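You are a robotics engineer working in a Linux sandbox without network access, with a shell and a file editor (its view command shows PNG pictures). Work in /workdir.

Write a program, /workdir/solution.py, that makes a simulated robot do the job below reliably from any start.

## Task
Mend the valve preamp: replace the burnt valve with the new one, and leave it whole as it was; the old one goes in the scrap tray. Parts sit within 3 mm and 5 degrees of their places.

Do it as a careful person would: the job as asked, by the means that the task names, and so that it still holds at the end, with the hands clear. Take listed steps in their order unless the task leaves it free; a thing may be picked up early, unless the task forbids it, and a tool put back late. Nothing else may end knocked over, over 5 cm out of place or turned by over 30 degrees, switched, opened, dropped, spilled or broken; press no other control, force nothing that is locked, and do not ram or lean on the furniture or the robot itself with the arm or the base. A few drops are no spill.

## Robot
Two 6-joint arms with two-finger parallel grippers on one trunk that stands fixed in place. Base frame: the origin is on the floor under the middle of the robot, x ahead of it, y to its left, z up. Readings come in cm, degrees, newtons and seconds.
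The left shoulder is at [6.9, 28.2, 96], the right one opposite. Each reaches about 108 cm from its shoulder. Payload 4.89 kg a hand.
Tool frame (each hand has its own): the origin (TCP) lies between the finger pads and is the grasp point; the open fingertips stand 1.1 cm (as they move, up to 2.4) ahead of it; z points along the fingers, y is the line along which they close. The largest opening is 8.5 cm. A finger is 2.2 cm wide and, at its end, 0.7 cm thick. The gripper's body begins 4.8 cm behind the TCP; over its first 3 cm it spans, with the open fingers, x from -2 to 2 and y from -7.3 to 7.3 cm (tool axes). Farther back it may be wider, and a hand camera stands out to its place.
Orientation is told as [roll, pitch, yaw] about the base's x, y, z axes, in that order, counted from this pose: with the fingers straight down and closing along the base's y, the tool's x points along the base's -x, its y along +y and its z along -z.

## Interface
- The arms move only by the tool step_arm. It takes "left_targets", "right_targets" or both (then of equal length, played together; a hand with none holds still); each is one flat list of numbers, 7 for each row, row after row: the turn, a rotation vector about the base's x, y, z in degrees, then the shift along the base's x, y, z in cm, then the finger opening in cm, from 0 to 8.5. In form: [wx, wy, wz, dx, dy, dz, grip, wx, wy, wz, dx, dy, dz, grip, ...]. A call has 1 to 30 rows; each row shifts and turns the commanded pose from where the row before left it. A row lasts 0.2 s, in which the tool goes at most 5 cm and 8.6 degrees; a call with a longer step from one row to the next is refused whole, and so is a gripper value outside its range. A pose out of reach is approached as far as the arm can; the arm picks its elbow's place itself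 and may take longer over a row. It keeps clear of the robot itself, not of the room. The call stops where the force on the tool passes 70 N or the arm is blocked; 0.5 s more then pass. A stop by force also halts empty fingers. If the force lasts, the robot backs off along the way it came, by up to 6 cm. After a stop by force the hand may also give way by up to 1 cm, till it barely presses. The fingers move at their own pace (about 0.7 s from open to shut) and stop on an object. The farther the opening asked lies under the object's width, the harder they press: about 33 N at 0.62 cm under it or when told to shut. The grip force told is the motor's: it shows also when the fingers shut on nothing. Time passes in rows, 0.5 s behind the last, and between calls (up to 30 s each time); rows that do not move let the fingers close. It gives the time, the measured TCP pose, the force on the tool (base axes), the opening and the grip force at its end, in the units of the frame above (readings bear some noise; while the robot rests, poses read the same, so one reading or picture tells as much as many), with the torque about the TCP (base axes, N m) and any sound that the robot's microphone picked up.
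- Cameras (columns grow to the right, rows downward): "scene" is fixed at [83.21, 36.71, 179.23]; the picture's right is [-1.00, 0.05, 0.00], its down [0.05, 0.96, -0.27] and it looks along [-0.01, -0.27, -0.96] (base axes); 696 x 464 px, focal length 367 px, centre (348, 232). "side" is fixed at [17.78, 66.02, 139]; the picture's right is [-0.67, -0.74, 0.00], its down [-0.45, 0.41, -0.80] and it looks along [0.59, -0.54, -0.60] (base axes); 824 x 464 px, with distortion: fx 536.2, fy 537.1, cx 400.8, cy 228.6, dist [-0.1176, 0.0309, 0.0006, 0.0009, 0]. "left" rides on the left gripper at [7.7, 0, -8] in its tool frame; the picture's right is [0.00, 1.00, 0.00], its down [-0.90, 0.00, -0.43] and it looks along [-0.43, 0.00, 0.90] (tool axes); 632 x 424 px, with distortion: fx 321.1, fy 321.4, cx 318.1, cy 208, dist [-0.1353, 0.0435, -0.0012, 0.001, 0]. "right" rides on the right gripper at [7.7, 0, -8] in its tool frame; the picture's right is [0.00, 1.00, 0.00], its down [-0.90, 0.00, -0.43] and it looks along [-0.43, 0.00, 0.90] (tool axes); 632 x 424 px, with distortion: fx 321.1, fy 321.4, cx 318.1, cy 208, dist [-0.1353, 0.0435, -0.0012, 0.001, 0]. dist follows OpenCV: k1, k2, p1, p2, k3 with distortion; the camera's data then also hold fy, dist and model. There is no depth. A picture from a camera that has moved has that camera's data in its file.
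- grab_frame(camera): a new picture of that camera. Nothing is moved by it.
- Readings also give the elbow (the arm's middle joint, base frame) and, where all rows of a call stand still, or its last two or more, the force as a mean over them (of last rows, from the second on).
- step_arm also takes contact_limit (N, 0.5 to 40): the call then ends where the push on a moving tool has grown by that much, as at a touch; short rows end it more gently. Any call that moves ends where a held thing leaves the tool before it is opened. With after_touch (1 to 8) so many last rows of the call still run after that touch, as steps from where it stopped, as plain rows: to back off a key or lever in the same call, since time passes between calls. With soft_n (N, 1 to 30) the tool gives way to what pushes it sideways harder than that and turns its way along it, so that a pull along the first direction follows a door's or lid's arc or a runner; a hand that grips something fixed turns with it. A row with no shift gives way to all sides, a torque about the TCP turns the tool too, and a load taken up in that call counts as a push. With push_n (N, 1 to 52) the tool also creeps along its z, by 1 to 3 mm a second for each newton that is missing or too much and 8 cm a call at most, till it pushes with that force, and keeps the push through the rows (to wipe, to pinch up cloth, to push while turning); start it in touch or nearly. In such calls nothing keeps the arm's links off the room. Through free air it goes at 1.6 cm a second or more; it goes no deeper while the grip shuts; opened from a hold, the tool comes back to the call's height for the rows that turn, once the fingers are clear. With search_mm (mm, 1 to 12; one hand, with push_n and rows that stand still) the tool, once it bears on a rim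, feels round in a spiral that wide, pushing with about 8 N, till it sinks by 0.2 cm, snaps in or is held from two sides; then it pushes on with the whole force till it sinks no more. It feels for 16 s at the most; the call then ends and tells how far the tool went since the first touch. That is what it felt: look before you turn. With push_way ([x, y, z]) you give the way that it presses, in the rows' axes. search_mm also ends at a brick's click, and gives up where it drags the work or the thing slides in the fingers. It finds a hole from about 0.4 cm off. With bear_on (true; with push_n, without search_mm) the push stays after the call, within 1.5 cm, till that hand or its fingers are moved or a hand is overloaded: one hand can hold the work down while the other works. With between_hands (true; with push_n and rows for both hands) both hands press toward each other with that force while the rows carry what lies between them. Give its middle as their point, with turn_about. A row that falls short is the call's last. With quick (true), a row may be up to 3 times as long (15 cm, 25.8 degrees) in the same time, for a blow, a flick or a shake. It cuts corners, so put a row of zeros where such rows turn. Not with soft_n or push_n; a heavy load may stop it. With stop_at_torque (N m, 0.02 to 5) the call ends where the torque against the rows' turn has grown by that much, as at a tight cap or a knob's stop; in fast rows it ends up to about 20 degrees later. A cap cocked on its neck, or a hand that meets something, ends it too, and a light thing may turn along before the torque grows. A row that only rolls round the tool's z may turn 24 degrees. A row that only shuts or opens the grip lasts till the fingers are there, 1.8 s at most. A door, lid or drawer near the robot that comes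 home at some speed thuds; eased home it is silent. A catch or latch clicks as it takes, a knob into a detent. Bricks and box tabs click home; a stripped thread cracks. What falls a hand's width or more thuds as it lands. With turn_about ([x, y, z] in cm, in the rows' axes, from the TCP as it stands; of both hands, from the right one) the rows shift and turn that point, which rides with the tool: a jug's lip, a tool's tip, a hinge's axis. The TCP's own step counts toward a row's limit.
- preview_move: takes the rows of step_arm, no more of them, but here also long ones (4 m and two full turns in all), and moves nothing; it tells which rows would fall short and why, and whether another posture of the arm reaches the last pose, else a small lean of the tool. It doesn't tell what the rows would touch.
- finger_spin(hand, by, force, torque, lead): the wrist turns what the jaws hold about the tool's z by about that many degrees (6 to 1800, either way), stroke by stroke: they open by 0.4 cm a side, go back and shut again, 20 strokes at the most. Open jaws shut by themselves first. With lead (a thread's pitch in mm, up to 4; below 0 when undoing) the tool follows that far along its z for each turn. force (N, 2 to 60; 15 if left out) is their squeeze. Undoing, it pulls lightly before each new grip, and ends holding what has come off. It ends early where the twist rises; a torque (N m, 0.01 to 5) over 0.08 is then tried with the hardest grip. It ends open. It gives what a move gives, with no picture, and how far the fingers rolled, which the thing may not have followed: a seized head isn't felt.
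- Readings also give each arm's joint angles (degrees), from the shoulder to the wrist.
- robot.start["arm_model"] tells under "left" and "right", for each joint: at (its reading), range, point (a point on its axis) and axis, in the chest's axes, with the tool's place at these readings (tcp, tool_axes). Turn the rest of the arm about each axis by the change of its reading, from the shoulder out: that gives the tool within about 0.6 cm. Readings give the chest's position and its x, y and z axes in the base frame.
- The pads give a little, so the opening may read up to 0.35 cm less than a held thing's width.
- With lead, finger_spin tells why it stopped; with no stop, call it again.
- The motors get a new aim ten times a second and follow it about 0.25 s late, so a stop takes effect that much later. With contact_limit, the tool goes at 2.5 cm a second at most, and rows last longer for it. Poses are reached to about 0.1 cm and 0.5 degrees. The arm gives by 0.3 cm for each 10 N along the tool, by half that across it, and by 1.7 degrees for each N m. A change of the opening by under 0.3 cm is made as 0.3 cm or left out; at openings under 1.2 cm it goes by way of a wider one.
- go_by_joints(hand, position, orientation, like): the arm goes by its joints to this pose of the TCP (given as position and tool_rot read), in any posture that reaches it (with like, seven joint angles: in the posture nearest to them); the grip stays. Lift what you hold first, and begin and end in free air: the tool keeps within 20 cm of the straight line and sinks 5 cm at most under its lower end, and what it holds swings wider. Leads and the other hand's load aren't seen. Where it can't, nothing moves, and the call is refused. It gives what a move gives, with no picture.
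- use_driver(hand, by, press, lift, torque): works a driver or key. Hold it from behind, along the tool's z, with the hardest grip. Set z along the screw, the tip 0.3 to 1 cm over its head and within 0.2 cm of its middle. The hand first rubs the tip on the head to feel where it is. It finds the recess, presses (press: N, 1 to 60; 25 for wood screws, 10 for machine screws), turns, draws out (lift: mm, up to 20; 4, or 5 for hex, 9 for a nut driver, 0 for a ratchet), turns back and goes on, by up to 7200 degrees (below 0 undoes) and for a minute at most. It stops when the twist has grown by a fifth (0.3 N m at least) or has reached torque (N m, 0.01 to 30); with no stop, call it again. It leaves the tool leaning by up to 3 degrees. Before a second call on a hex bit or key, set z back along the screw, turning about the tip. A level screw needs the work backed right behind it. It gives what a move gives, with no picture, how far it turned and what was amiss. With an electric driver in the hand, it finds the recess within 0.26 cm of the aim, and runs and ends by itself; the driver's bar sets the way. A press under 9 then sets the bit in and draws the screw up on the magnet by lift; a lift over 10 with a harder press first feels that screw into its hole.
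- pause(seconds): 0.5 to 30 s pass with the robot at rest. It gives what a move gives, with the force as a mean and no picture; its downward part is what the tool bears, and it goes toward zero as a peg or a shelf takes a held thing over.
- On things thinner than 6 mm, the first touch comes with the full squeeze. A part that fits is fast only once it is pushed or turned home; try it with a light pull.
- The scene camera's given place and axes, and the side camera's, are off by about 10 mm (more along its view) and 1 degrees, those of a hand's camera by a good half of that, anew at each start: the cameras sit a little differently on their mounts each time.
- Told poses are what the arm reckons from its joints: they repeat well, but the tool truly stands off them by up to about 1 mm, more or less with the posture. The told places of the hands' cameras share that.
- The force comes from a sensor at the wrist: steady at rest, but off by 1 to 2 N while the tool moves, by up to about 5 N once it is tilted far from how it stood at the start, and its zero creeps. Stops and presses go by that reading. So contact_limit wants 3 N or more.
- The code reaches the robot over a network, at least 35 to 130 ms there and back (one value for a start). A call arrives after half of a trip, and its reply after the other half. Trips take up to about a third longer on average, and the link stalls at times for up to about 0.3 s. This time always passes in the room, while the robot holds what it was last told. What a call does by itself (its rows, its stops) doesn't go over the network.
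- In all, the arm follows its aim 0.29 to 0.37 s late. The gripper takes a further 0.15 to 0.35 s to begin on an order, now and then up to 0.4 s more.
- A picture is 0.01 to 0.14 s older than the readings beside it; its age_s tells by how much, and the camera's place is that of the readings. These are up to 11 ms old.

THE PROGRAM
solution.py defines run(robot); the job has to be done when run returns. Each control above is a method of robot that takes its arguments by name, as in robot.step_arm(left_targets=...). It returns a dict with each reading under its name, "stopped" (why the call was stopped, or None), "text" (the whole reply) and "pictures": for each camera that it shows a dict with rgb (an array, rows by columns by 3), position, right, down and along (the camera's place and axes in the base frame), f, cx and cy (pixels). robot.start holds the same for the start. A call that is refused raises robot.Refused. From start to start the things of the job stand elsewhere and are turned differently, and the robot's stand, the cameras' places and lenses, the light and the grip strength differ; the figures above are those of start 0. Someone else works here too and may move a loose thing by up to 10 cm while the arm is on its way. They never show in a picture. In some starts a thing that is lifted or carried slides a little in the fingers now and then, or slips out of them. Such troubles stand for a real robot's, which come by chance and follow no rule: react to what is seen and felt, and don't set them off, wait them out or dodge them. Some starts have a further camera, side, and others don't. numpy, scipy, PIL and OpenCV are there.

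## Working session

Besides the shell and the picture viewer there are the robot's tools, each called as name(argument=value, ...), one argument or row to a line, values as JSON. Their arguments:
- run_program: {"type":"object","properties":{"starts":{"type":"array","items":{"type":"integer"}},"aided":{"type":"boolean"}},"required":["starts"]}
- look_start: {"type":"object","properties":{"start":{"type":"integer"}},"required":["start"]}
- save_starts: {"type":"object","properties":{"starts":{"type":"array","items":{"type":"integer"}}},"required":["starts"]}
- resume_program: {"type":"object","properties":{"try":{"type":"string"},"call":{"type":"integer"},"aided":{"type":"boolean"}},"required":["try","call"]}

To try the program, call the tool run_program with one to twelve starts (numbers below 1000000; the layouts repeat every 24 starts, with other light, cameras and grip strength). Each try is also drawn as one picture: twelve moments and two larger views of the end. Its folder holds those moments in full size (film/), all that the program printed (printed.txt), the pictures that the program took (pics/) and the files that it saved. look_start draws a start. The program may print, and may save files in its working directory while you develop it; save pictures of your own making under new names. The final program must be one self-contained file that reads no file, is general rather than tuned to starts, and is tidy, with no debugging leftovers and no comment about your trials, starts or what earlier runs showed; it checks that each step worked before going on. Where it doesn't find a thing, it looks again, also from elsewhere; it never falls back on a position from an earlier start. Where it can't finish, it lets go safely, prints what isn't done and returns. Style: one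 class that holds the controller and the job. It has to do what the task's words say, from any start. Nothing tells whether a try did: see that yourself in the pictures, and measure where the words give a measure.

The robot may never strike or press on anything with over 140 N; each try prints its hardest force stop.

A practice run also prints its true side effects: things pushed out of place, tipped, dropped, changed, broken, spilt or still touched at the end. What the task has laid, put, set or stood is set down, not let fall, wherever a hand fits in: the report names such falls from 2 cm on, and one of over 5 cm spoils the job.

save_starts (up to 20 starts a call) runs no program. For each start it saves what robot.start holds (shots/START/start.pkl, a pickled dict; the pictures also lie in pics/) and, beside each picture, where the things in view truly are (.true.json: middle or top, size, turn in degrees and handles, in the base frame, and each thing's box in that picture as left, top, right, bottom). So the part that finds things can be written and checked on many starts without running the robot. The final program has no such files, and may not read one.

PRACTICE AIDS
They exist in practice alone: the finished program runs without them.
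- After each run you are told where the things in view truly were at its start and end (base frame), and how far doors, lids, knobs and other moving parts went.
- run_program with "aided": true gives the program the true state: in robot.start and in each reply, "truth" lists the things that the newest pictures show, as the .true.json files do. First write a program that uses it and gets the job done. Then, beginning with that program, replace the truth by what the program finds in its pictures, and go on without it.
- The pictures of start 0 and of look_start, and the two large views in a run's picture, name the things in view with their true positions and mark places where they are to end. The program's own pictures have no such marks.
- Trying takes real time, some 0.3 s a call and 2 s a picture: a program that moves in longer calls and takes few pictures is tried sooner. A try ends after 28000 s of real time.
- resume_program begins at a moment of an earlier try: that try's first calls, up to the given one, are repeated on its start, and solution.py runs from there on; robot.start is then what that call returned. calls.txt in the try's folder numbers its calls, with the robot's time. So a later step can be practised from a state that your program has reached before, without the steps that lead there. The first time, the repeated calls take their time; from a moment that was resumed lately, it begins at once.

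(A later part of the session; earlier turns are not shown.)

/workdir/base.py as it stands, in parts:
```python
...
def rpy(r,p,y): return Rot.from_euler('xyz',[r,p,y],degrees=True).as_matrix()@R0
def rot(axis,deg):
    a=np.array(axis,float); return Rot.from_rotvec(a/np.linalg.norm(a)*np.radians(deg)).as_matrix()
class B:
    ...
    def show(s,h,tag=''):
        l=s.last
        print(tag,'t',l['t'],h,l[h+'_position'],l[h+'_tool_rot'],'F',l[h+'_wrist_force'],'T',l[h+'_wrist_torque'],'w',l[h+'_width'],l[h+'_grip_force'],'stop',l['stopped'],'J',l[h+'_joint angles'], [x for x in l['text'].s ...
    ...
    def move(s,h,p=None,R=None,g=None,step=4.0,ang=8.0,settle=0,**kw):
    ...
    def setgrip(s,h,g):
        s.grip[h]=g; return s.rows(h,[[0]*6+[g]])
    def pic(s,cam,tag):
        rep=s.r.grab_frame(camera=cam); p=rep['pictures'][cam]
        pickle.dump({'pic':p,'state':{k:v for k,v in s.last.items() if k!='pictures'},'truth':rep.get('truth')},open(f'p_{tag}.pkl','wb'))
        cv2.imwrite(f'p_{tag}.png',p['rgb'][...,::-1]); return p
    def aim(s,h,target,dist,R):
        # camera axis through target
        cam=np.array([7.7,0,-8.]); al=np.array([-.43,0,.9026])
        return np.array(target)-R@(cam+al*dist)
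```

View /workdir/v/a.png

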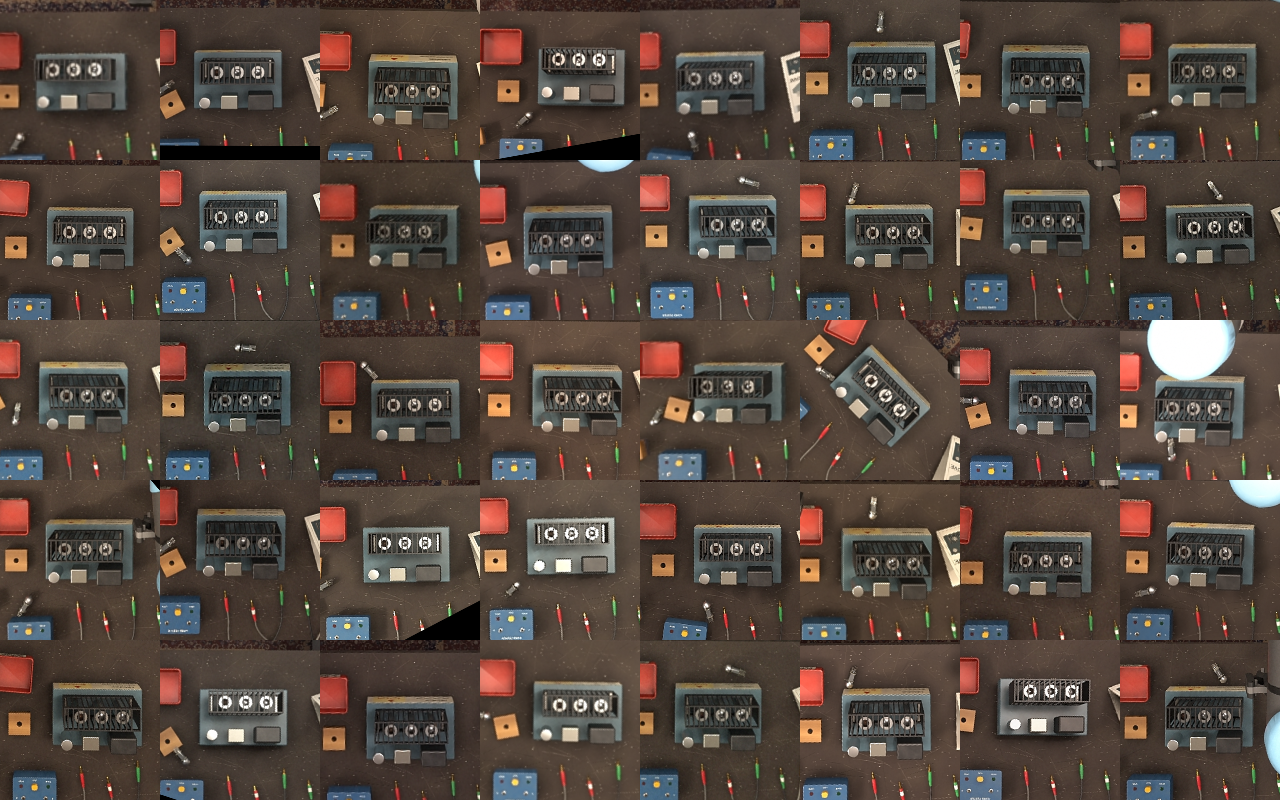

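```bash
cd /workdir && cat > e4.py <<'E'
def run(robot):
    b=B(robot)
    # left hand pointing down, fingers closing along x; right camera looks at it along +y
    b.move('left',[52,10,108],rpy(0,0,-90)); b.show('left')
    R=rot([1,0,0],50)@rpy(0,0,90)
    b.move('right',[52,-22,106],rpy(0,0,90))
    b.move('right',b.aim('right',[52,10,113],27,R),R); b.show('right')
    for g in (8.5,5.2,3.4,2.1,0):
        b.setgrip('left',g); b.show('left'); b.pic('right',f'g{g}'); b.pic('left',f'own{g}')
    b.setgrip('left',2.1)
    b.move('left',[52,10,108],rpy(0,0,0)); b.show('left'); b.pic('right','side')
    b.move('left',[52,10,98],rpy(0,0,0)); b.show('left'); b.pic('right','side2')
E
cat base.py e4.py > solution.py
```

```text
(no output)
```

run_program(
  starts=[22],
)

```text
start 22: the program ran to its end; ended at 21 s after 23 calls; force stops 0; side effects: none; picture: runs/006_start22/film.png
truly, at the start (base frame, cm): clear valve middle [82.0, 18.8, 79.0], turned -90.0 degrees; clear valve middle [82.0, 14.0, 79.0], turned -90.0 degrees; new valve middle [86.1, -7.7, 72.0], turned 178.0 degrees; valve shield middle [82.0, 18.8, 79.1], turned -90.0 degrees; valve shield middle [82.0, 14.0, 79.1], turned -90.0 degrees; valve shield middle [82.0, 9.2, 79.1], turned -90.0 degrees; valve cage middle [82.0, 14.0, 79.7], turned -90.0 degrees; burnt valve middle [82.0, 9.2, 79.0], turned -90.0 degrees; scrap tray top [77.0, -7.5, 71.4], turned -90.0 degrees; leaflet middle [81.3, 48.6, 80.4], turned -70.0 degrees
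truly, at the end (base frame, cm): clear valve middle [82.0, 18.8, 79.0], turned -90.0 degrees; clear valve middle [82.0, 14.0, 79.0], turned -90.0 degrees; new valve middle [86.1, -7.7, 72.0], turned 178.0 degrees; valve shield middle [82.0, 18.8, 79.1], turned -90.0 degrees; valve shield middle [82.0, 14.0, 79.1], turned -90.0 degrees; valve shield middle [82.0, 9.2, 79.1], turned -90.0 degrees; valve cage middle [82.0, 14.0, 79.7], turned -90.0 degrees; burnt valve middle [82.0, 9.2, 79.0], turned -90.0 degrees; scrap tray top [77.0, -7.5, 71.4], turned -90.0 degrees; scrap tray middle [77.0, -7.5, 72.3], turned -90.0 degrees; valve preamp middle [85.0, 14.0, 75.9], turned -90.0 degrees
 t 3.1 left [52.04, 10.01, 107.91] [-0.1, 0.0, -90.0] F [0.5, 0.2, 0.0] T [-0.01, 0.07, 0.0] w 8.51 0.1 stop None J [21.0, 7.8, 0.0, 91.0, 98.7, 90.0, -69.0] []
 t 8.3 right [51.99, -5.17, 120.51] [-0.3, -49.9, 90.1] F [1.6, 3.1, -1.7] T [-0.11, 0.23, 0.14] w 8.51 0.2 stop None J [6.0, -1.8, 0.0, 97.2, 102.7, 40.5, -80.6] []
 t 9.2 left [52.04, 10.03, 107.91] [-0.1, -0.1, -89.9] F [0.0, 0.2, 0.2] T [-0.01, 0.0, 0.0] w 8.51 0.2 stop None J [20.9, 7.8, 0.0, 91.0, 98.7, 89.9, -69.0] []
 t 10.9 left [52.04, 10.03, 107.91] [-0.1, -0.1, -89.9] F [0.1, 0.1, -0.1] T [0.0, 0.01, 0.0] w 5.25 0.0 stop None J [20.9, 7.8, 0.0, 91.0, 98.7, 89.9, -69.0] []
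 t 12.3 left [52.04, 10.03, 107.91] [-0.1, -0.1, -89.9] F [0.0, 0.2, 0.0] T [-0.01, 0.01, 0.0] w 3.44 0.0 stop None J [20.9, 7.8, 0.0, 91.0, 98.7, 89.9, -69.0] []
 t 13.8 left [52.04, 10.03, 107.91] [-0.1, -0.1, -89.9] F [0.0, 0.3, 0.0] T [-0.03, 0.0, 0.0] w 2.11 0.0 stop None J [20.9, 7.8, 0.0, 91.0, 98.7, 89.9, -69.0] []
 t 15.3 left [52.04, 10.02, 107.91] [-0.1, -0.1, -89.9] F [0.1, 0.2, 0.2] T [-0.01, 0.01, 0.0] w 0.0 24.0 stop None J [20.9, 7.8, 0.0, 91.0, 98.7, 89.9, -69.0] []
 t 19.9 left [52.07, 10.03, 108.03] [0.0, 0.0, 0.0] F [0.1, 0.2, -0.2] T [-0.01, 0.01, 0.0] w 2.07 0.0 stop None J [21.0, 7.7, 0.0, 90.9, 98.7, 90.1, 20.9] []
 t 21.2 left [52.0, 9.97, 98.05] [0.1, 0.0, -0.2] F [-0.2, -0.3, 0.6] T [0.06, -0.04, 0.01] w 2.07 0.0 stop None J [21.0, 11.4, 0.0, 101.7, 113.1, 90.1, 20.9] []
```

```bash
cd /workdir && cat > /tmp/r.py <<'E'
import pickle,cv2,numpy as np
def proj(p,P):
    P=P-p['position']; x=P@p['right']/(P@p['along']); y=P@p['down']/(P@p['along'])
    k1,k2,p1,p2,_=p['dist']; r=x*x+y*y; s=1+k1*r+k2*r*r
    return p['cx']+p['f']*(x*s+2*p1*x*y+p2*(r+2*x*x)), p['cy']+p['fy']*(y*s+p1*(r+2*y*y)+2*p2*x*y)
ims=[]
for t,zlo in (('g8.5',-4),('g2.1',-4),('side',-4),('side2',6)):
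    d=pickle.load(open(f'runs/006_start22/p_{t}.pkl','rb')); p=d['pic']; c=np.array(d['state']['left_position'])
    s=1/24
    Z,X=np.meshgrid(np.arange(zlo+22,zlo,-s),np.arange(-14,9,s) if 'side' in t else np.arange(-11.5,11.5,s),indexing='ij')
    u,v=proj(p,c+np.stack([X,0*X,Z],-1))
    im=cv2.remap(p['rgb'],u.astype('f4'),v.astype('f4'),cv2.INTER_CUBIC)[...,::-1]
    im=(255*(im/255)**.55).astype('u1').copy()
    for z in range(zlo,zlo+22,2):
        for x in range(-14,12,2):
            q=(int((x-X[0,0])/s),int((zlo+22-z)/s)); cv2.circle(im,q,3 if x==0 or z==0 else 1,(0,255,0),-1)
    ims.append(im[:528,:552])
cv2.imwrite('v/a.png',np.vstack([np.hstack(ims[:2]),np.hstack(ims[2:])]))
E
python3 /tmp/r.py
```

```text
(no output)
```

View /workdir/v/a.png

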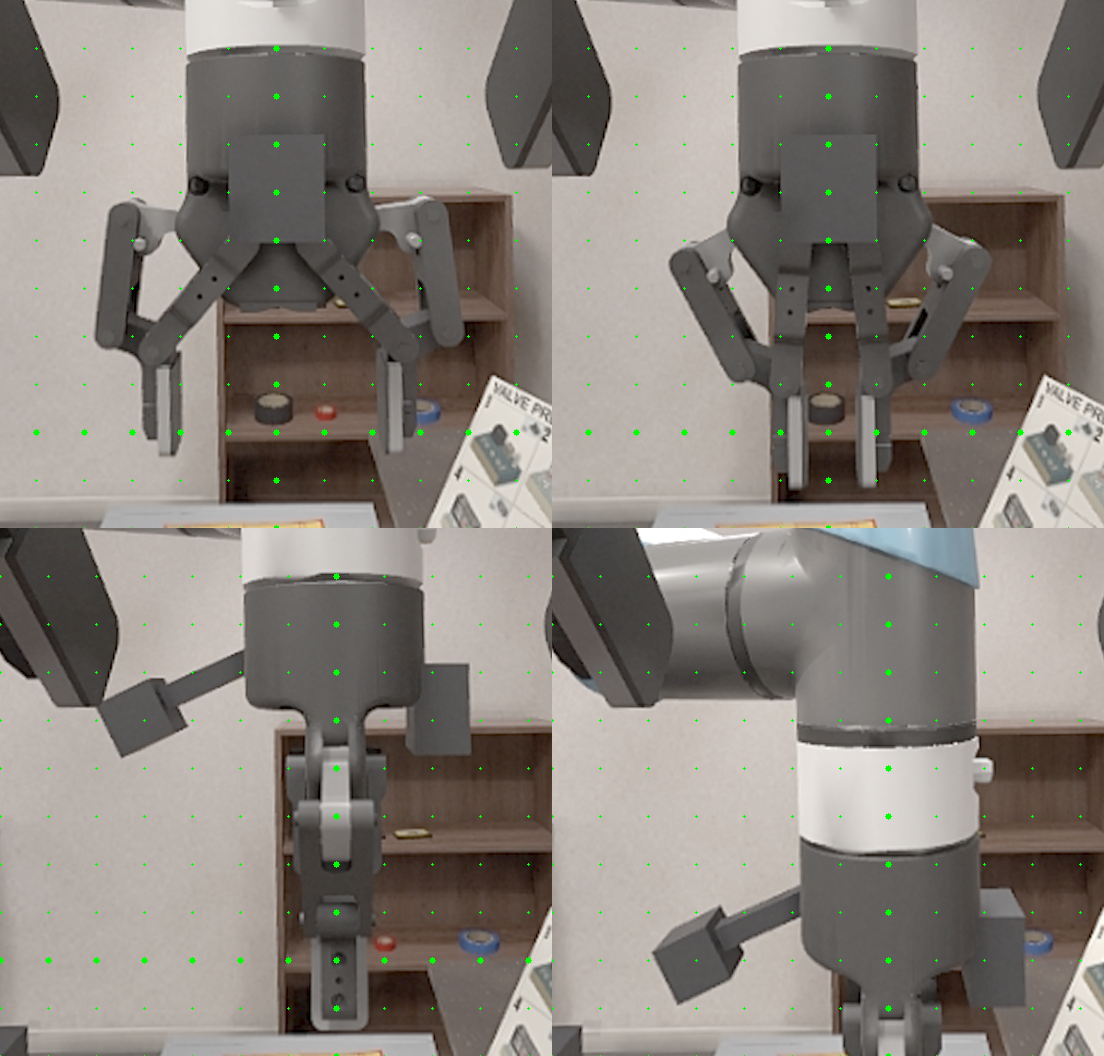

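```bash
mkdir -p /workdir/src && cd /workdir/src && cat > 00_head.py <<'E'
"""Mend the valve preamp: take off cage and shield, swap the burnt valve, put both back.

Lengths are in cm, angles in degrees, poses are 4 x 4 matrices in the base frame.
A part's own frame has its origin in the middle of its foot and its z toward its top.
"""
from itertools import product
from types import SimpleNamespace

import cv2
import numpy as np
from scipy import ndimage
from scipy.optimize import least_squares
from scipy.spatial.transform import Rotation

HANDS = ("left", "right")
X, Y, Z = np.eye(3)
TOOL_DOWN = np.diag([-1.0, 1.0, -1.0])
OPEN = 8.5

USUAL_DESK_HEIGHT = 71.0    # only a first guess: the height is measured
TALLEST = 21.0              # what has not been seen counts as this high

# The preamp's frame lies on the desk under its middle; x runs from its front to its back.
DECK = np.array([14.0, 22.0, 4.8])
SOCKETS = np.array([[-3.0, y, DECK[2]] for y in (-4.8, 0.0, 4.8)])
SOCKET_RADIUS, SOCKET_HEIGHT = 1.1, 0.9
CAGE = np.array([5.2, 17.4, 7.8])
SHIELD_RADIUS, SHIELD_BORE, SHIELD_LENGTH = 1.45, 0.85, 6.6
VALVE_RADIUS, VALVE_LENGTH, PIN_LENGTH, PIN_CIRCLE = 1.05, 6.0, 0.7, 0.6


def unit(v):
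    v = np.asarray(v, float)
    return v / np.maximum(np.linalg.norm(v, axis=-1, keepdims=True), 1e-9)


def turn(axis, degrees):
    """Rotation matrices about an axis."""
    return Rotation.from_rotvec(unit(axis) * np.radians(degrees)[..., None]).as_matrix()


def frame(position=(0, 0, 0), axes=np.eye(3)):
    position, axes = np.asarray(position, float), np.asarray(axes, float)
    pose = np.zeros(np.broadcast_shapes(position.shape[:-1], axes.shape[:-2]) + (4, 4))
    pose[..., :3, :3], pose[..., :3, 3], pose[..., 3, 3] = axes, position, 1
    return pose


def carry(pose, points):
    """Points of a frame (or of several frames), told in the frame around it."""
    return np.asarray(points, float) @ np.swapaxes(pose[..., :3, :3], -1, -2) + (
        pose[..., None, :3, 3] if pose.ndim > 2 else pose[:3, 3])


def shifted(pose, shift):
    return frame(shift) @ pose


def nudged(pose, change):
    """The pose after a small shift and turn in its own axes."""
    return pose @ frame(change[:3], Rotation.from_rotvec(change[3:], degrees=True).as_matrix())


def heading(v):
    return np.degrees(np.arctan2(v[..., 1], v[..., 0]))


def angle_between(a, b):
    return np.degrees(np.arccos(np.clip(np.sum(unit(a) * unit(b), axis=-1), -1, 1)))


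def box(pose, size, middle=None):
    """A box that stands on the pose's origin, unless its middle is given."""
    middle = (0, 0, size[2] / 2) if middle is None else middle
    return SimpleNamespace(pose=pose @ frame(middle), half=np.array(size) / 2, round=False)


def cylinder(pose, radius, length):
    return SimpleNamespace(pose=pose @ frame((0, 0, length / 2)),
                           half=np.array([radius, radius, length / 2]), round=True)


def distance_to(solid, points):
    """Signed distance of points from a box or cylinder."""
    x, y, z = np.moveaxis(np.abs((points - solid.pose[:3, 3]) @ solid.pose[:3, :3]), -1, 0)
    if solid.round:
        gaps = np.hypot(x, y) - solid.half[0], z - solid.half[2]
    else:
        gaps = x - solid.half[0], y - solid.half[1], z - solid.half[2]
    return np.sqrt(sum(np.maximum(g, 0) ** 2 for g in gaps)) + np.minimum(np.maximum.reduce(gaps), 0)


class ValveJob:
    """The controller of both arms and the job that it does."""

    def __init__(self, robot):
        self.robot = robot
        self.reply = robot.start
        self.arms = {hand: self.measure_arm(hand) for hand in HANDS}
        self.opening = {hand: OPEN for hand in HANDS}
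        self.mount = {camera: np.zeros(6) for camera in HANDS + ("scene", "side")}
        self.held = {hand: None for hand in HANDS}
        self.views = []
        self.desk = USUAL_DESK_HEIGHT
        self.amp = None
        self.solids = {}
        self.clutter = None
E
cat > 10_arm.py <<'E'

    # ------------------------------------------------------------------ kinematics

    def measure_arm(self, hand):
        """The link lengths and joint senses of one arm, from the robot's own model."""
        model = self.robot.start["arm_model"][hand]
        point, axis = np.array(model["point"]), np.array(model["axis"])
        across = axis[1]

        def in_plane(a, b):
            return np.linalg.norm(np.cross(point[b] - point[a], across))

        return SimpleNamespace(
            base=point[0] + self.robot.start["chest position"], sense=np.sign(axis[0][2]),
            upper=in_plane(1, 3), fore=in_plane(3, 4), side=(point[5] - point[0]) @ across,
            wrist=np.linalg.norm(np.cross(point[6] - point[5], axis[6])),
            tool=np.linalg.norm(np.cross(model["tcp"] - point[5], axis[5])))

    def joints_for(self, hand, poses):
        """Joint angles for tool poses, and how many degrees each stays inside the easy range."""
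        arm = self.arms[hand]
        tool_x, tool_z = poses[..., :3, 0], poses[..., :3, 2]
        wrist = poses[..., :3, 3] - arm.tool * tool_z - arm.base
        radius = np.maximum(np.hypot(wrist[..., 0], wrist[..., 1]), 20)
        swing = np.radians(heading(wrist)) - np.arcsin(arm.side / radius)
        out = np.stack([np.cos(swing), np.sin(swing), 0 * swing], -1)
        across = np.cross(Z, out)
        lean = np.arcsin(np.clip(np.sum(tool_z * across, -1), -1, 1))
        pitch = np.arctan2(-np.sum(tool_z * out, -1), -tool_z[..., 2])
        link = np.cos(pitch)[..., None] * out - np.sin(pitch)[..., None] * Z
        end = wrist - arm.wrist * link
        far, high = np.sum(end * out, -1), end[..., 2]
        stretch = (far ** 2 + high ** 2 - arm.upper ** 2 - arm.fore ** 2) / (2 * arm.upper * arm.fore)
        elbow = np.arccos(np.clip(stretch, -1, 1))
        shoulder = np.arctan2(far, high) - np.arctan2(arm.fore * np.sin(elbow),
                                                      arm.upper + arm.fore * np.cos(elbow))
        spin = np.arctan2(np.sum(np.cross(-link, tool_x) * tool_z, -1), np.sum(-link * tool_x, -1))
        joints = np.degrees(np.stack([swing, shoulder, elbow, pitch, lean, spin], -1))
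        bend = joints[..., 1] + joints[..., 2] - joints[..., 3]
        room = np.minimum.reduce([
            joints[..., 2] - 12, 150 - joints[..., 2], 100 - joints[..., 1], bend - 35, 225 - bend,
            72 - np.abs(joints[..., 4]), 171 - np.abs(joints[..., 5])])
        return joints, room

    def arm_at(self, hand, joints):
        """The tool pose, and the points from elbow to wrist, for joint angles."""
        arm = self.arms[hand]
        swing, shoulder, elbow, pitch, lean, spin = np.moveaxis(np.radians(joints)[..., None], -2, 0)
        out = np.cos(swing) * X + np.sin(swing) * Y
        across = np.cross(Z, out)

        def along(angle):
            return np.sin(angle) * out + np.cos(angle) * Z

        bend = arm.base + arm.upper * along(shoulder)
        end = bend + arm.fore * along(shoulder + elbow)
        link = along(pitch + np.pi / 2)
        wrist = end + arm.side * across + arm.wrist * link
        tool_z = np.sin(lean) * across - np.cos(lean) * along(pitch)
        tool_x = -np.cos(spin) * link - np.sin(spin) * np.cross(tool_z, link)
        pose = frame(wrist + arm.tool * tool_z, np.stack([tool_x, np.cross(tool_z, tool_x), tool_z], -1))
        return pose, np.stack([bend, end, end + arm.side * across, wrist], -2)

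    def tool(self, hand):
        angles = Rotation.from_euler("xyz", self.reply[hand + "_tool_rot"], degrees=True)
        return frame(self.reply[hand + "_position"], angles.as_matrix() @ TOOL_DOWN)

    def force(self, hand):
        return np.array(self.reply[hand + "_wrist_force"], float)

    def width(self, hand):
        return self.reply[hand + "_width"]

    # ------------------------------------------------------------------ clearance

    @staticmethod
    def fingertip(opening):
        """How far the fingertips stand ahead of the TCP: they swing on links."""
        return np.sqrt(5.715 ** 2 - (opening / 2 - 0.49) ** 2) - 3.25

    def hand_balls(self, opening):
        """Balls (x, y, z, radius) in the tool frame that fill the gripper and its camera."""
        tip, pad = self.fingertip(opening), opening / 2
        finger = [(x, pad + y, tip - 0.1 - back, 0.1) for x, y, back in
                  product((-1, 0, 1), (0.1, 0.6), (0, 0.9, 1.8, 2.7, 3.5))]
        finger += [(x, pad + 1.0, tip - back, 0.3) for x, back in product((-0.4, 0.4), (1.0, 2.0, 3.0))]
        finger += [(x, pad + 0.8, tip - 4.4, 0.8) for x in (-1.15, 0, 1.15)]
        for share, x in product((0, 0.33, 0.67, 1), (-0.8, 0.8)):
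            knuckle = np.array([x, pad + 2.5, tip - 5.1, 0.8])
            finger.append(knuckle + share * (np.array([x, 6.2, tip - 10.0, 0.8]) - knuckle))
        body = [(0, y, z, 2.0) for y, z in ((-1, -6.8), (1, -6.8), (-2.6, -8.5), (2.6, -8.5))]
        body += [(0, 0, z, 4.1) for z in (-12.6, -16, -20)]
        body += [(8.2, y, -10, 2.2) for y in (-0.8, 0.8)] + [(5.5, 0, -11.8, 1.2)]
        body += [(-4.2, y, z, 1.6) for y, z in product((-0.7, 0.7), (-9.6, -11.3))]
        return np.vstack([finger, np.array(finger) * (1, -1, 1, 1), body])

    def arm_balls(self, hand, poses, opening, load=None):
        """Middles and radii of the balls that fill arm, hand and load at each of the tool poses."""
        balls = self.hand_balls(opening)
        if load is not None:
            balls = np.vstack([balls, load])
        chain = self.arm_at(hand, self.joints_for(hand, poses)[0])[1]
        links = [chain[:, i] + share * (chain[:, i + 1] - chain[:, i])
                 for i, shares in enumerate(((0, 0.3, 0.5, 0.7, 0.85), (-0.25, 0, 0.5), (-0.2, 0, 0.5, 1)))
                 for share in shares]
        return (np.concatenate([carry(poses, balls[:, :3]), np.stack(links, 1)], 1),
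                np.concatenate([balls[:, 3], np.full(len(links), 5.2)]))

    def gaps(self, points, ignore=()):
        """Distance of points from the nearest thing that stands on the desk."""
        gap = self.clutter_distance(points)
        for name, solids in self.solids.items():
            if name not in ignore:
                for solid in solids:
                    gap = np.minimum(gap, distance_to(solid, points))
        return gap

    def clutter_distance(self, points):
        if self.clutter is None:
            return points[..., 2] - self.desk - TALLEST
        cells = np.moveaxis((points - self.clutter.corner) / self.clutter.step, -1, 0)
        return ndimage.map_coordinates(self.clutter.distance, cells, order=1, mode="nearest")

    def clearance(self, hand, poses, opening, load=None, ignore=()):
        """For each tool pose, the least gap between arm, hand or load and all else."""
        poses = np.asarray(poses).reshape(-1, 4, 4)
        points, radii = self.arm_balls(hand, poses, opening, load)
        gap = np.minimum(self.gaps(points, ignore), points[..., 2] - self.desk + 0.6) - radii
        other = HANDS[hand == "left"]
        theirs, their_radii = self.arm_balls(other, self.tool(other)[None], OPEN)
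        for point, radius in zip(theirs[0][their_radii > 2], their_radii[their_radii > 2]):
            apart = np.linalg.norm(points[:, radii > 2] - point, axis=-1) - radius - 6
            gap[:, radii > 2] = np.minimum(gap[:, radii > 2], apart - radii[radii > 2])
        return gap.min(axis=1)

    # ------------------------------------------------------------------ motion

    def send(self, hand, rows, **options):
        """Play rows of (turn, shift) with the hand's present opening; False if they were cut short."""
        for first in range(0, len(rows), 30):
            flat = [float(v) for row in rows[first:first + 30] for v in (*row, self.opening[hand])]
            self.reply = self.robot.step_arm(**{hand + "_targets": flat}, **options)
            if self.reply["stopped"]:
                return False
        return True

    def follow(self, hand, poses, pace=4.0, **options):
        """Move the tool through poses, in straight lines from each to the next."""
        rows, last = [], self.tool(hand)
        for pose in poses:
            twist = Rotation.from_matrix(pose[:3, :3] @ last[:3, :3].T).as_rotvec(degrees=True)
            shift = pose[:3, 3] - last[:3, 3]
            count = max(1, int(np.ceil(max(np.linalg.norm(twist) / 8.2, np.linalg.norm(shift) / pace))))
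            rows += [np.concatenate([twist, shift]) / count] * count
            last = pose
        return self.send(hand, rows, **options)

    def set_opening(self, hand, opening):
        self.opening[hand] = float(np.clip(opening, 0, OPEN))
        self.send(hand, [np.zeros(6)])

    def route(self, hand, goal):
        """Tool poses of a free way to the goal, even in the joints and arched as high as need be."""
        load = self.load(hand)
        ends = np.stack([self.tool(hand), goal])
        joints = self.joints_for(hand, ends)[0]
        need = min(2.0, self.clearance(hand, ends, self.opening[hand], load).min() - 0.15)
        for rise in (0, 3, 6, 10, 15, 21, 28):
            above, room = self.joints_for(hand, shifted(ends, rise * Z))
            above[room < 0] = joints[room < 0] - rise * np.array([0, 0.85, 0, 0, 0, 0])
            corners = [joints[0], above[0], above[1], joints[1]]
            way = []
            for a, b in zip(corners, corners[1:]):
                count = int(np.ceil(np.linalg.norm((b - a) / (2.2, 2.2, 4, 7, 7, 7.5))))
                way += list(np.linspace(a, b, 3 * count + 1)[1:])
            poses = self.arm_at(hand, np.array(way or [joints[1]]))[0]
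            if self.clearance(hand, poses, self.opening[hand], load).min() >= need:
                return list(poses[2:-1:3]) + [goal]
        return None

    def travel(self, hand, goal):
        """Go to a pose in free air; the other arm stands aside first."""
        self.stand_aside(HANDS[hand == "left"])
        self.go_round(hand, goal)

    def go_round(self, hand, goal):
        poses = self.route(hand, goal)
        if poses is None:
            raise RuntimeError(f"there is no free way for the {hand} arm")
        if not self.follow(hand, poses):
            raise RuntimeError(f"the {hand} arm was stopped on its way: {self.reply['stopped']}")

    def stand_aside(self, hand):
        joints = np.array([-22 * self.arms[hand].sense, 2, 90, 0, 0, 0], float)
        rest = self.arm_at(hand, joints)[0]
        if np.linalg.norm(rest[:3, 3] - self.tool(hand)[:3, 3]) > 2:
            self.go_round(hand, rest)

    def load(self, hand):
        return None
E
cat > 20_cam.py <<'E'

    # ------------------------------------------------------------------ pictures

    def snap(self, camera):
        picture = self.robot.grab_frame(camera=camera)["pictures"][camera]
        return self.view_of(camera, picture)

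    def view_of(self, camera, picture):
        axes = np.stack([picture["right"], picture["down"], picture["along"]], -1)
        return SimpleNamespace(
            camera=camera, rgb=np.asarray(picture["rgb"], np.float32),
            told=frame(picture["position"], Rotation.from_matrix(axes).as_matrix()),
            focal=np.array([picture["f"], picture.get("fy", picture["f"])]),
            middle=np.array([picture["cx"], picture["cy"]]) - 0.5,
            dist=np.array(picture.get("dist", np.zeros(5)), float),
            tool=self.tool(camera) if camera in HANDS else None,
            opening=self.width(camera) if camera in HANDS else None)

    def eye(self, view):
        return nudged(view.told, self.mount[view.camera])

    def project(self, view, points, eye=None):
        """Pixels of points; those behind or far beside the camera land outside the picture."""
        eye = self.eye(view) if eye is None else eye
        local = (points - eye[:3, 3]) @ eye[:3, :3]
        x, y = np.moveaxis(np.clip(local[..., :2] / np.maximum(local[..., 2:], 1e-3), -2, 2), -1, 0)
        k1, k2, p1, p2, _ = view.dist
        r2 = x * x + y * y
        scale = 1 + k1 * r2 + k2 * r2 * r2
        return view.middle + view.focal * np.stack([x * scale + 2 * p1 * x * y + p2 * (r2 + 2 * x * x),
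                                                    y * scale + 2 * p2 * x * y + p1 * (r2 + 2 * y * y)], -1)

    @staticmethod
    def sample(image, pixels):
        """An image's values at pixels of any shape; nothing (zero) outside it."""
        flat = pixels.reshape(-1, 2).astype(np.float32)
        padded = np.resize(flat, (-(-len(flat) // 512), 512, 2))
        values = cv2.remap(image, padded, None, cv2.INTER_LINEAR).reshape((-1,) + image.shape[2:])
        return values[:len(flat)].reshape(pixels.shape[:-1] + image.shape[2:])

    @staticmethod
    def ground(middle, reach, step, height):
        """A square grid of points at one height."""
        ticks = np.arange(-reach, reach + step / 2, step)
        return np.stack(np.meshgrid(middle[0] + ticks, middle[1] + ticks, [height], indexing="ij"), -1)[:, :, 0]

    def viewpoint(self, hand, target, distance, sight, spin=None, gap=1.5):
        """A free tool pose from which the hand's camera sees the target, about along the line of sight."""
        leans = [np.eye(3)] + [turn(turn(Z, way) @ X, tilt) for tilt, way in
                               product(range(10, 70, 10), range(0, 360, 30))]
        axes = (np.array(leans)[:, None] @ turn(Z, np.arange(0, 360, 15)) @ TOOL_DOWN).reshape(-1, 3, 3)
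        rays = axes @ unit([-0.36, 0, 0.93])
        poses = frame(target - distance * rays - axes @ (7.7, 0, -8), axes)
        joints, room = self.joints_for(hand, poses)
        wish = self.joints_for(hand, self.tool(hand))[0][5] if spin is None else spin
        cost = (angle_between(rays, sight) + 0.15 * angle_between(axes[..., 2], -Z)
                + (0.06 if spin is None else 0.4) * np.abs(joints[:, 5] - wish))
        order = [i for i in np.argsort(cost) if room[i] > 3]
        for first in range(0, len(order), 50):
            batch = poses[order[first:first + 50]]
            free = self.clearance(hand, batch, self.opening[hand], self.load(hand)) > gap
            if free.any():
                return batch[np.argmax(free)]
        return None

    def look(self, hand, target, distance, sight=-Z, spin=None):
        for extra in (0, 4, 9, 15):
            pose = self.viewpoint(hand, np.asarray(target), distance + extra, sight, spin)
            if pose is not None:
                self.travel(hand, pose)
                return self.snap(hand)
        raise RuntimeError(f"the {hand} hand has no view of {np.round(target)}")

    # ------------------------------------------------------------------ finding the preamp

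    def spot_preamp(self, view):
        """The preamp's rough pose from one picture, by its cool-coloured deck and three bright rings."""
        step, red, blue = 0.5, view.rgb[..., 0], view.rgb[..., 2]
        cool = np.clip((np.log((blue + 8) / (red + 8)) + 0.26) / 0.22, 0, 1)
        bright = np.log(view.rgb.mean(axis=2) + 8)
        deck_grid = self.ground((70, 0), 70, step, self.desk + DECK[2])
        deck = self.sample(cool, self.project(view, deck_grid))
        tops = self.sample(bright, self.project(view, deck_grid + SHIELD_LENGTH * Z))
        tops = np.clip(tops - cv2.GaussianBlur(tops, (0, 0), 5), -0.5, 0.5)
        patch, best = self.ground((0, 0), 17, step, 0)[..., :2], (-np.inf, None)
        for yaw in range(-180, 180, 4):
            local = patch @ turn(Z, yaw)[:2, :2]
            outside = np.max(np.abs(local) - DECK[:2] / 2, axis=-1)
            rim, around = (outside < 0) & (outside > -1.6), (outside > 1.5) & (outside < 4)
            apart = np.min(np.linalg.norm(local[:, :, None] - SOCKETS[:, :2], axis=-1), axis=-1)
            ring, between = (apart > 0.7) & (apart < 1.5), (apart > 1.9) & (apart < 2.7)
            score = (cv2.filter2D(deck, -1, rim / rim.sum() - around / around.sum())
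                     + ndimage.maximum_filter(cv2.filter2D(tops, -1, ring / ring.sum() - between / between.sum()), 3))
            if score.max() > best[0]:
                cell = np.unravel_index(np.argmax(score), score.shape)
                best = score.max(), frame(deck_grid[cell] - DECK[2] * Z, turn(Z, yaw))
        return best
E
cd /workdir && cat > off.py <<'E'
import pickle,glob,json,time,sys,types,numpy as np,cv2
np.set_printoptions(precision=2,suppress=True,linewidth=170)
src=''.join(open(f).read() for f in sorted(glob.glob('/workdir/src/*.py')))
exec(compile(src,'sol','exec'),globals())
def job(s):
    r=types.SimpleNamespace(start=pickle.load(open(f'/workdir/shots/{s}/start.pkl','rb')))
    return ValveJob(r)
def truth(s,name):
    for f in glob.glob(f'/workdir/shots/{s}/pics/*.true.json'):
        for t in json.load(open(f))['things']:
            if t['name']==name and 'centre' in t: return t
def true_amp(s):
    t=truth(s%24,'valve cage'); R=turn(Z,t['yaw']+90)
    return frame(np.array([*t['centre'][:2],71])+R@[3,0,0],R)
E
cat > /tmp/t.py <<'E'
from off import *
j=job(0)
for h in HANDS:
    print(j.arms[h]); q,room=j.joints_for(h,j.tool(h)); print(q,room,j.reply[h+'_joint angles'], np.abs(j.arm_at(h,q)[0]-j.tool(h)).max())
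T=frame([76.21,12.04,86.31],Rotation.from_euler('xyz',[0.4,-30.1,-0.5],degrees=True).as_matrix()@TOOL_DOWN)
q,_=j.joints_for('right',T); print(q,'J [33.2, 54.0, 0.0, 63.5, 143.4, 105.8, 29.9]',np.abs(j.arm_at('right',q)[0]-T).max())
for s in range(40):
    j=job(s); t=time.time()
    sc,T=j.spot_preamp(j.view_of('scene',j.robot.start['pictures']['scene']))
    D=np.linalg.inv(true_amp(s))@T
    print(s,round(float(sc),2),D[:2,3],round(float(heading(D[:3,0]))),end=' | ' if s%4<3 else '\n')
print(time.time()-t)
E
PYTHONPATH=. python3 /tmp/t.py
```

```text
Traceback (most recent call last):
  File "/tmp/t.py", line 1, in <module>
    from off import *
  File "/workdir/off.py", line 1, in <module>
    import pickle,glob,json,time,sys,types,numpy as np,cv2
ModuleNotFoundError: No module named 'cv2'
```

```bash
cd /workdir && echo $PYTHONPATH; mkdir -p t; cp /tmp/t.py t/t1.py; cat > py <<'E'
#!/bin/bash
cd /workdir; PYTHONPATH=/workdir:$PYTHONPATH exec python3 "$@"
E
chmod +x py; ./py t/t1.py
```

```text
namespace(base=array([ 6.  , 42.03, 95.99]), sense=np.float64(-1.0), upper=np.float64(42.497782459470166), fore=np.float64(39.200736670802165), side=np.float64(-13.404067999999999), wrist=np.float64(10.004668797783808), tool=np.float64(24.207844715105896))
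[ 3.72 16.69 80.55 -0.    0.    4.02] 62.23865269007338 [-3.7, 16.7, 0.0, 80.6, 97.3, 90.0, -4.0] 1.4210854715202004e-14
namespace(base=array([  6.  , -41.97,  95.99]), sense=np.float64(1.0), upper=np.float64(42.500645950294604), fore=np.float64(39.1981380300538), side=np.float64(13.397423999999999), wrist=np.float64(10.005762685069238), tool=np.float64(24.210066927359144))
[ 11.52   3.32 100.68  -0.     0.    11.62] 49.324920652201 [11.6, 3.4, 0.0, 100.7, 104.0, 90.0, 11.6] 1.4210854715202004e-14
[ 33.16  53.96  63.58 -25.96 -15.79  29.89] J [33.2, 54.0, 0.0, 63.5, 143.4, 105.8, 29.9] 5.329070518200751e-15
0 1.37 [ 1.  -1.5] 0 | 1 1.43 [ 0.5 -3. ] 0 | 2 1.21 [3. 1.] 0 | 3 1.18 [0.5 3.5] 0
4 1.47 [ 1.5 -2. ] 0 | 5 1.26 [-0.5  0.5] 0 | 6 1.27 [ 0.5 -0.5] 0 | 7 1.28 [-0.5  0.5] 0
8 1.22 [0.5 0.5] 0 | 9 1.12 [-4. -1.] 0 | 10 1.25 [0.  1.5] 0 | 11 1.35 [ 1.  -0.5] 0
12 1.36 [-2.5  1. ] 0 | 13 1.18 [0.  0.5] 0 | 14 1.32 [-3.5 -0.5] 0 | 15 1.3 [-0.5  0.5] 0
16 1.34 [ 0. -1.] 0 | 17 1.24 [ 0.5 -0.5] 0 | 18 1.37 [3.5 1.5] 0 | 19 1.17 [0.5 2. ] 0
20 1.28 [-1.  3.] 0 | 21 1.33 [0.89 0.35] 1 | 22 1.33 [1.5 1. ] 0 | 23 1.11 [ 3.5 -2. ] -4
24 1.23 [-1.5  0. ] 0 | 25 1.29 [-3.5 -1.5] 0 | 26 1.24 [-0.5 -0.5] 0 | 27 1.17 [-3.  1.] 0
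28 1.23 [-0.5  2. ] 0 | 29 1.17 [1.5 0. ] 0 | 30 1.2 [ 2.  -0.5] -4 | 31 1.15 [0.  0.5] -4
32 1.16 [0.  2.5] 0 | 33 1.34 [ 0.5 -1. ] 0 | 34 1.33 [3.5 0.5] 0 | 35 1.5 [-1.   2.5] 0
36 1.36 [ 0.  -2.5] 0 | 37 1.2 [ 1.5 -0.5] 0 | 38 1.14 [-2. -1.] 0 | 39 1.17 [0.5 0. ] 0
0.5438199043273926
```

```bash
cd /workdir && cat > src/30_survey.py <<'E'

    def survey(self):
        """Look at the preamp and the desk round it from several sides with each hand."""
        for hand in HANDS:
            out = unit((self.amp[:3, 3] - self.arms[hand].base) * (1, 1, 0))
            aside = np.cross(out, Z) * self.arms[hand].sense
            middle = carry(self.amp, (0, 0, DECK[2]))
            for shift, sight, spin in ((6 * aside - 3 * out, 0.9 * out, 0), (3 * aside, 0.3 * out + 0.4 * aside, -80),
                                       (8 * aside + 3 * out, 0.3 * out, 0), (6 * aside, 0.2 * out - 0.4 * aside, 80),
                                       (5 * aside, 0 * out, 160)):
                self.views.append(self.look(hand, middle + shift, 36, sight - Z, spin * self.arms[hand].sense))
E
cat > dev1.py <<'E'

import pickle, time
class Dev(ValveJob):
    n=0
    def save(self,tag,v):
        d=dict(vars(v)); d['rgb']=d['rgb'].astype('u1'); pickle.dump(d,open(f'v{self.n:02d}_{tag}.pkl','wb')); self.n+=1
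    def clutter_distance(self,p):
        return p[...,2]-self.desk-(TALLEST if not self.solids else 4.0)
def run(robot):
    j=Dev(robot); t=time.time()
    sc,j.amp=j.spot_preamp(j.view_of('scene',robot.start['pictures']['scene']))
    j.survey()
    for v in j.views: j.save('survey',v)
    j.solids['amp']=[box(j.amp,(18,26,13)),box(j.amp@frame((-3,35,0)),(24,36,19))]
    nv=np.array([t for t in robot.start['truth'] if t['name']=='new valve'][0]['centre'])
    hand=min(HANDS,key=lambda h:np.linalg.norm(j.arms[h].base-nv))
    out=unit((nv-j.arms[hand].base)*(1,1,0))
    j.save('valve',j.look(hand,nv,17,-Z))
    j.save('valve',j.look(hand,nv,17,-Z+.6*np.cross(Z,out)))
    j.stand_aside(hand)
    j.save('scene',j.snap('scene'))
    pickle.dump(j.amp,open('amp.pkl','wb'))
E
cat src/*.py dev1.py > solution.py
```

```text
(no output)
```

run_program(
  starts=[0,4,9],
  aided=true,
)

```text
start 0: the program ran to its end; ended at 70 s after 29 calls; force stops 0; side effects: none; picture: runs/007_start0/film.png
truly, at the start (base frame, cm): clear valve middle [82.0, 18.8, 79.0], turned -90.0 degrees; clear valve middle [82.0, 14.0, 79.0], turned -90.0 degrees; new valve middle [100.3, -3.2, 72.0], turned 148.0 degrees; valve shield middle [82.0, 18.8, 79.1], turned -90.0 degrees; valve shield middle [82.0, 14.0, 79.1], turned -90.0 degrees; valve shield middle [82.0, 9.2, 79.1], turned -90.0 degrees; valve cage middle [82.0, 14.0, 79.7], turned -90.0 degrees; burnt valve middle [82.0, 9.2, 79.0], turned -90.0 degrees; scrap tray top [77.0, -7.5, 71.4], turned -90.0 degrees; leaflet middle [81.4, 48.9, 80.4], turned -70.0 degrees; valve preamp middle [85.0, 14.0, 75.9], turned -90.0 degrees; scrap tray middle [77.0, -7.5, 72.3], turned -90.0 degrees
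truly, at the end (base frame, cm): clear valve middle [82.0, 18.8, 79.0], turned -90.0 degrees; clear valve middle [82.0, 14.0, 79.0], turned -90.0 degrees; new valve middle [100.3, -3.2, 72.0], turned 148.0 degrees; valve shield middle [82.0, 18.8, 79.1], turned -90.0 degrees; valve shield middle [82.0, 14.0, 79.1], turned -90.0 degrees; valve shield middle [82.0, 9.2, 79.1], turned -90.0 degrees; valve cage middle [82.0, 14.0, 79.7], turned -90.0 degrees; burnt valve middle [82.0, 9.2, 79.0], turned -90.0 degrees; scrap tray top [77.0, -7.5, 71.4], turned -90.0 degrees; leaflet middle [81.4, 48.9, 80.4], turned -70.0 degrees
truly, parts that move: test button slides from 0 (shut) to 2 (open) mm: -0 at the start, -0 to -0 on the way, -0 at the end; low c piano key turns from 0 (shut) to 4 (open) degrees: -0 at the start, -0 to -0 on the way, -0 at the end; low d piano key turns from 0 (shut) to 4 (open) degrees: -0 at the start, -0 to -0 on the way, -0 at the end; low c sharp piano key turns from 0 (shut) to 4 (open) degrees: -0 at the start, -0 to -0 on the way, -0 at the end; low e piano key turns from 0 (shut) to 4 (open) degrees: -0 at the start, -0 to -0 on the way, -0 at the end; low d sharp piano key turns from 0 (shut) to 4 (open) degrees: -0 at the start, -0 to -0 on the way, -0 at the end; low f piano key turns from 0 (shut) to 4 (open) degrees: -0 at the start, -0 to -0 on the way, -0 at the end

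start 4: the program ran to its end; ended at 86 s after 32 calls; force stops 0; side effects: none; picture: runs/007_start4/film.png
truly, at the start (base frame, cm): clear valve middle [47.0, 13.8, 79.0], turned -90.0 degrees; clear valve middle [47.0, 9.0, 79.0], turned -90.0 degrees; new valve middle [65.5, 1.2, 72.0], turned -165.0 degrees; valve shield middle [47.0, 13.8, 79.1], turned -90.0 degrees; valve shield middle [47.0, 9.0, 79.1], turned -90.0 degrees; valve shield middle [47.0, 4.2, 79.1], turned -90.0 degrees; valve cage middle [47.0, 9.0, 79.7], turned -90.0 degrees; burnt valve middle [47.0, 4.2, 79.0], turned -90.0 degrees; scrap tray top [42.0, -12.5, 71.4], turned -90.0 degrees; leaflet middle [47.5, 40.6, 80.4], turned -73.0 degrees; felt cleaning block middle [66.0, -20.0, 72.6], turned -78.0 degrees; test button middle [70.3, -4.6, 74.6], slid to -0.0 (shut 0.0, open 0.2); valve holder middle [53.5, -10.5, 71.7], turned -90.0 degrees; plain spare plug middle [65.7, 32.3, 71.4], turned -96.0 degrees; cord tester middle [72.1, -4.8, 72.6], turned -97.0 degrees; banded spare plug middle [69.9, 38.4, 71.4], turned -78.0 degrees
truly, at the end (base frame, cm): new valve middle [65.5, 1.2, 72.0], turned -165.0 degrees; valve shield middle [47.0, 13.8, 79.1], turned -90.0 degrees; valve shield middle [47.0, 9.0, 79.1], turned -90.0 degrees; valve shield middle [47.0, 4.2, 79.1], turned -90.0 degrees; valve cage middle [47.0, 9.0, 79.7], turned -90.0 degrees; scrap tray top [42.0, -12.5, 71.4], turned -90.0 degrees; leaflet middle [47.5, 40.6, 80.4], turned -73.0 degrees; low c piano key middle [67.6, -52.2, 73.4], turned to -0.0 degrees (shut 0.0, open 4.0); low d piano key middle [67.5, -54.5, 73.4], turned to -0.0 degrees (shut 0.0, open 4.0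); low c sharp piano key middle [69.8, -53.1, 73.9], turned to -0.0 degrees (shut 0.0, open 4.0); low d sharp piano key middle [70.1, -55.2, 73.9], turned to -0.0 degrees (shut 0.0, open 4.0); low e piano key middle [68.2, -56.7, 73.4], turned to -0.0 degrees (shut 0.0, open 4.0); low f piano key middle [68.5, -58.5, 73.4], turned to -0.0 degrees (shut 0.0, open 4.0); marker pen middle [66.0, 53.0, 71.9], turned -20.0 degrees; low f sharp piano key middle [70.7, -59.4, 73.9], turned to -0.0 degrees (shut 0.0, open 4.0); low g piano key middle [68.4, -60.8, 73.4], turned to -0.0 degrees (shut 0.0, open 4.0)
truly, parts that move: test button slides from 0 (shut) to 2 (open) mm: -0 at the start, -0 to -0 on the way, -0 at the end; low c piano key turns from 0 (shut) to 4 (open) degrees: -0 at the start, -0 to -0 on the way, -0 at the end; low d piano key turns from 0 (shut) to 4 (open) degrees: -0 at the start, -0 to -0 on the way, -0 at the end; low c sharp piano key turns from 0 (shut) to 4 (open) degrees: -0 at the start, -0 to -0 on the way, -0 at the end; low d sharp piano key turns from 0 (shut) to 4 (open) degrees: -0 at the start, -0 to -0 on the way, -0 at the end; low e piano key turns from 0 (shut) to 4 (open) degrees: -0 at the start, -0 to -0 on the way, -0 at the end; low f piano key turns from 0 (shut) to 4 (open) degrees: -0 at the start, -0 to -0 on the way, -0 at the end; low f sharp piano key turns from 0 (shut) to 4 (open) degrees: -0 at the start, -0 to -0 on the way, -0 at the end

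start 9: the program ran to its end; ended at 86 s after 32 calls; force stops 0; side effects: none; picture: runs/007_start9/film.png
truly, at the start (base frame, cm): clear valve middle [82.0, 8.8, 79.0], turned -90.0 degrees; clear valve middle [82.0, 4.0, 79.0], turned -90.0 degrees; new valve middle [95.0, -11.6, 72.4], turned 37.0 degrees; valve shield middle [82.0, 8.8, 79.1], turned -90.0 degrees; valve shield middle [82.0, 4.0, 79.1], turned -90.0 degrees; valve shield middle [82.0, -0.8, 79.1], turned -90.0 degrees; valve cage middle [82.0, 4.0, 79.7], turned -90.0 degrees; burnt valve middle [82.0, -0.8, 79.0], turned -90.0 degrees; scrap tray top [77.0, -17.5, 71.4], turned -90.0 degrees; scrap tray middle [77.0, -17.5, 72.3], turned -90.0 degrees
truly, at the end (base frame, cm): clear valve middle [82.0, 8.8, 79.0], turned -90.0 degrees; clear valve middle [82.0, 4.0, 79.0], turned -90.0 degrees; new valve middle [95.0, -11.6, 72.4], turned 37.0 degrees; valve shield middle [82.0, 8.8, 79.1], turned -90.0 degrees; valve shield middle [82.0, 4.0, 79.1], turned -90.0 degrees; valve shield middle [82.0, -0.8, 79.1], turned -90.0 degrees; valve cage middle [82.0, 4.0, 79.7], turned -90.0 degrees; burnt valve middle [82.0, -0.8, 79.0], turned -90.0 degrees; scrap tray top [77.0, -17.5, 71.4], turned -90.0 degrees; leaflet middle [81.2, 38.4, 80.4], turned -70.0 degrees
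truly, parts that move: test button slides from 0 (shut) to 2 (open) mm: -0 at the start, -0 to -0 on the way, -0 at the end
```

```bash
cd /workdir && cat > vm.py <<'E'
import sys,pickle,cv2,numpy as np
def mont(out,ims,cols,sc=1):
    ims=[cv2.resize(np.ascontiguousarray(i).astype('u1'),None,fx=sc,fy=sc,interpolation=cv2.INTER_CUBIC if sc>1 else cv2.INTER_AREA) for i in ims]
    H=max(i.shape[0] for i in ims); W=max(i.shape[1] for i in ims)
    ims=[cv2.copyMakeBorder(i if i.ndim==3 else np.dstack([i]*3),0,H-i.shape[0],0,W-i.shape[1],0) for i in ims]
    while len(ims)%cols: ims.append(np.zeros((H,W,3),np.uint8))
    cv2.imwrite(out,np.vstack([np.hstack(ims[i:i+cols]) for i in range(0,len(ims),cols)])[...,::-1])
if __name__=='__main__':
    mont('v/a.png',[pickle.load(open(f,'rb'))['rgb'] for f in sys.argv[3:]],int(sys.argv[1]),float(sys.argv[2]))
E
./py vm.py 3 0.7 runs/007_start9/v{0*,10*,11*}.pkl
```

```text
(no output)
```

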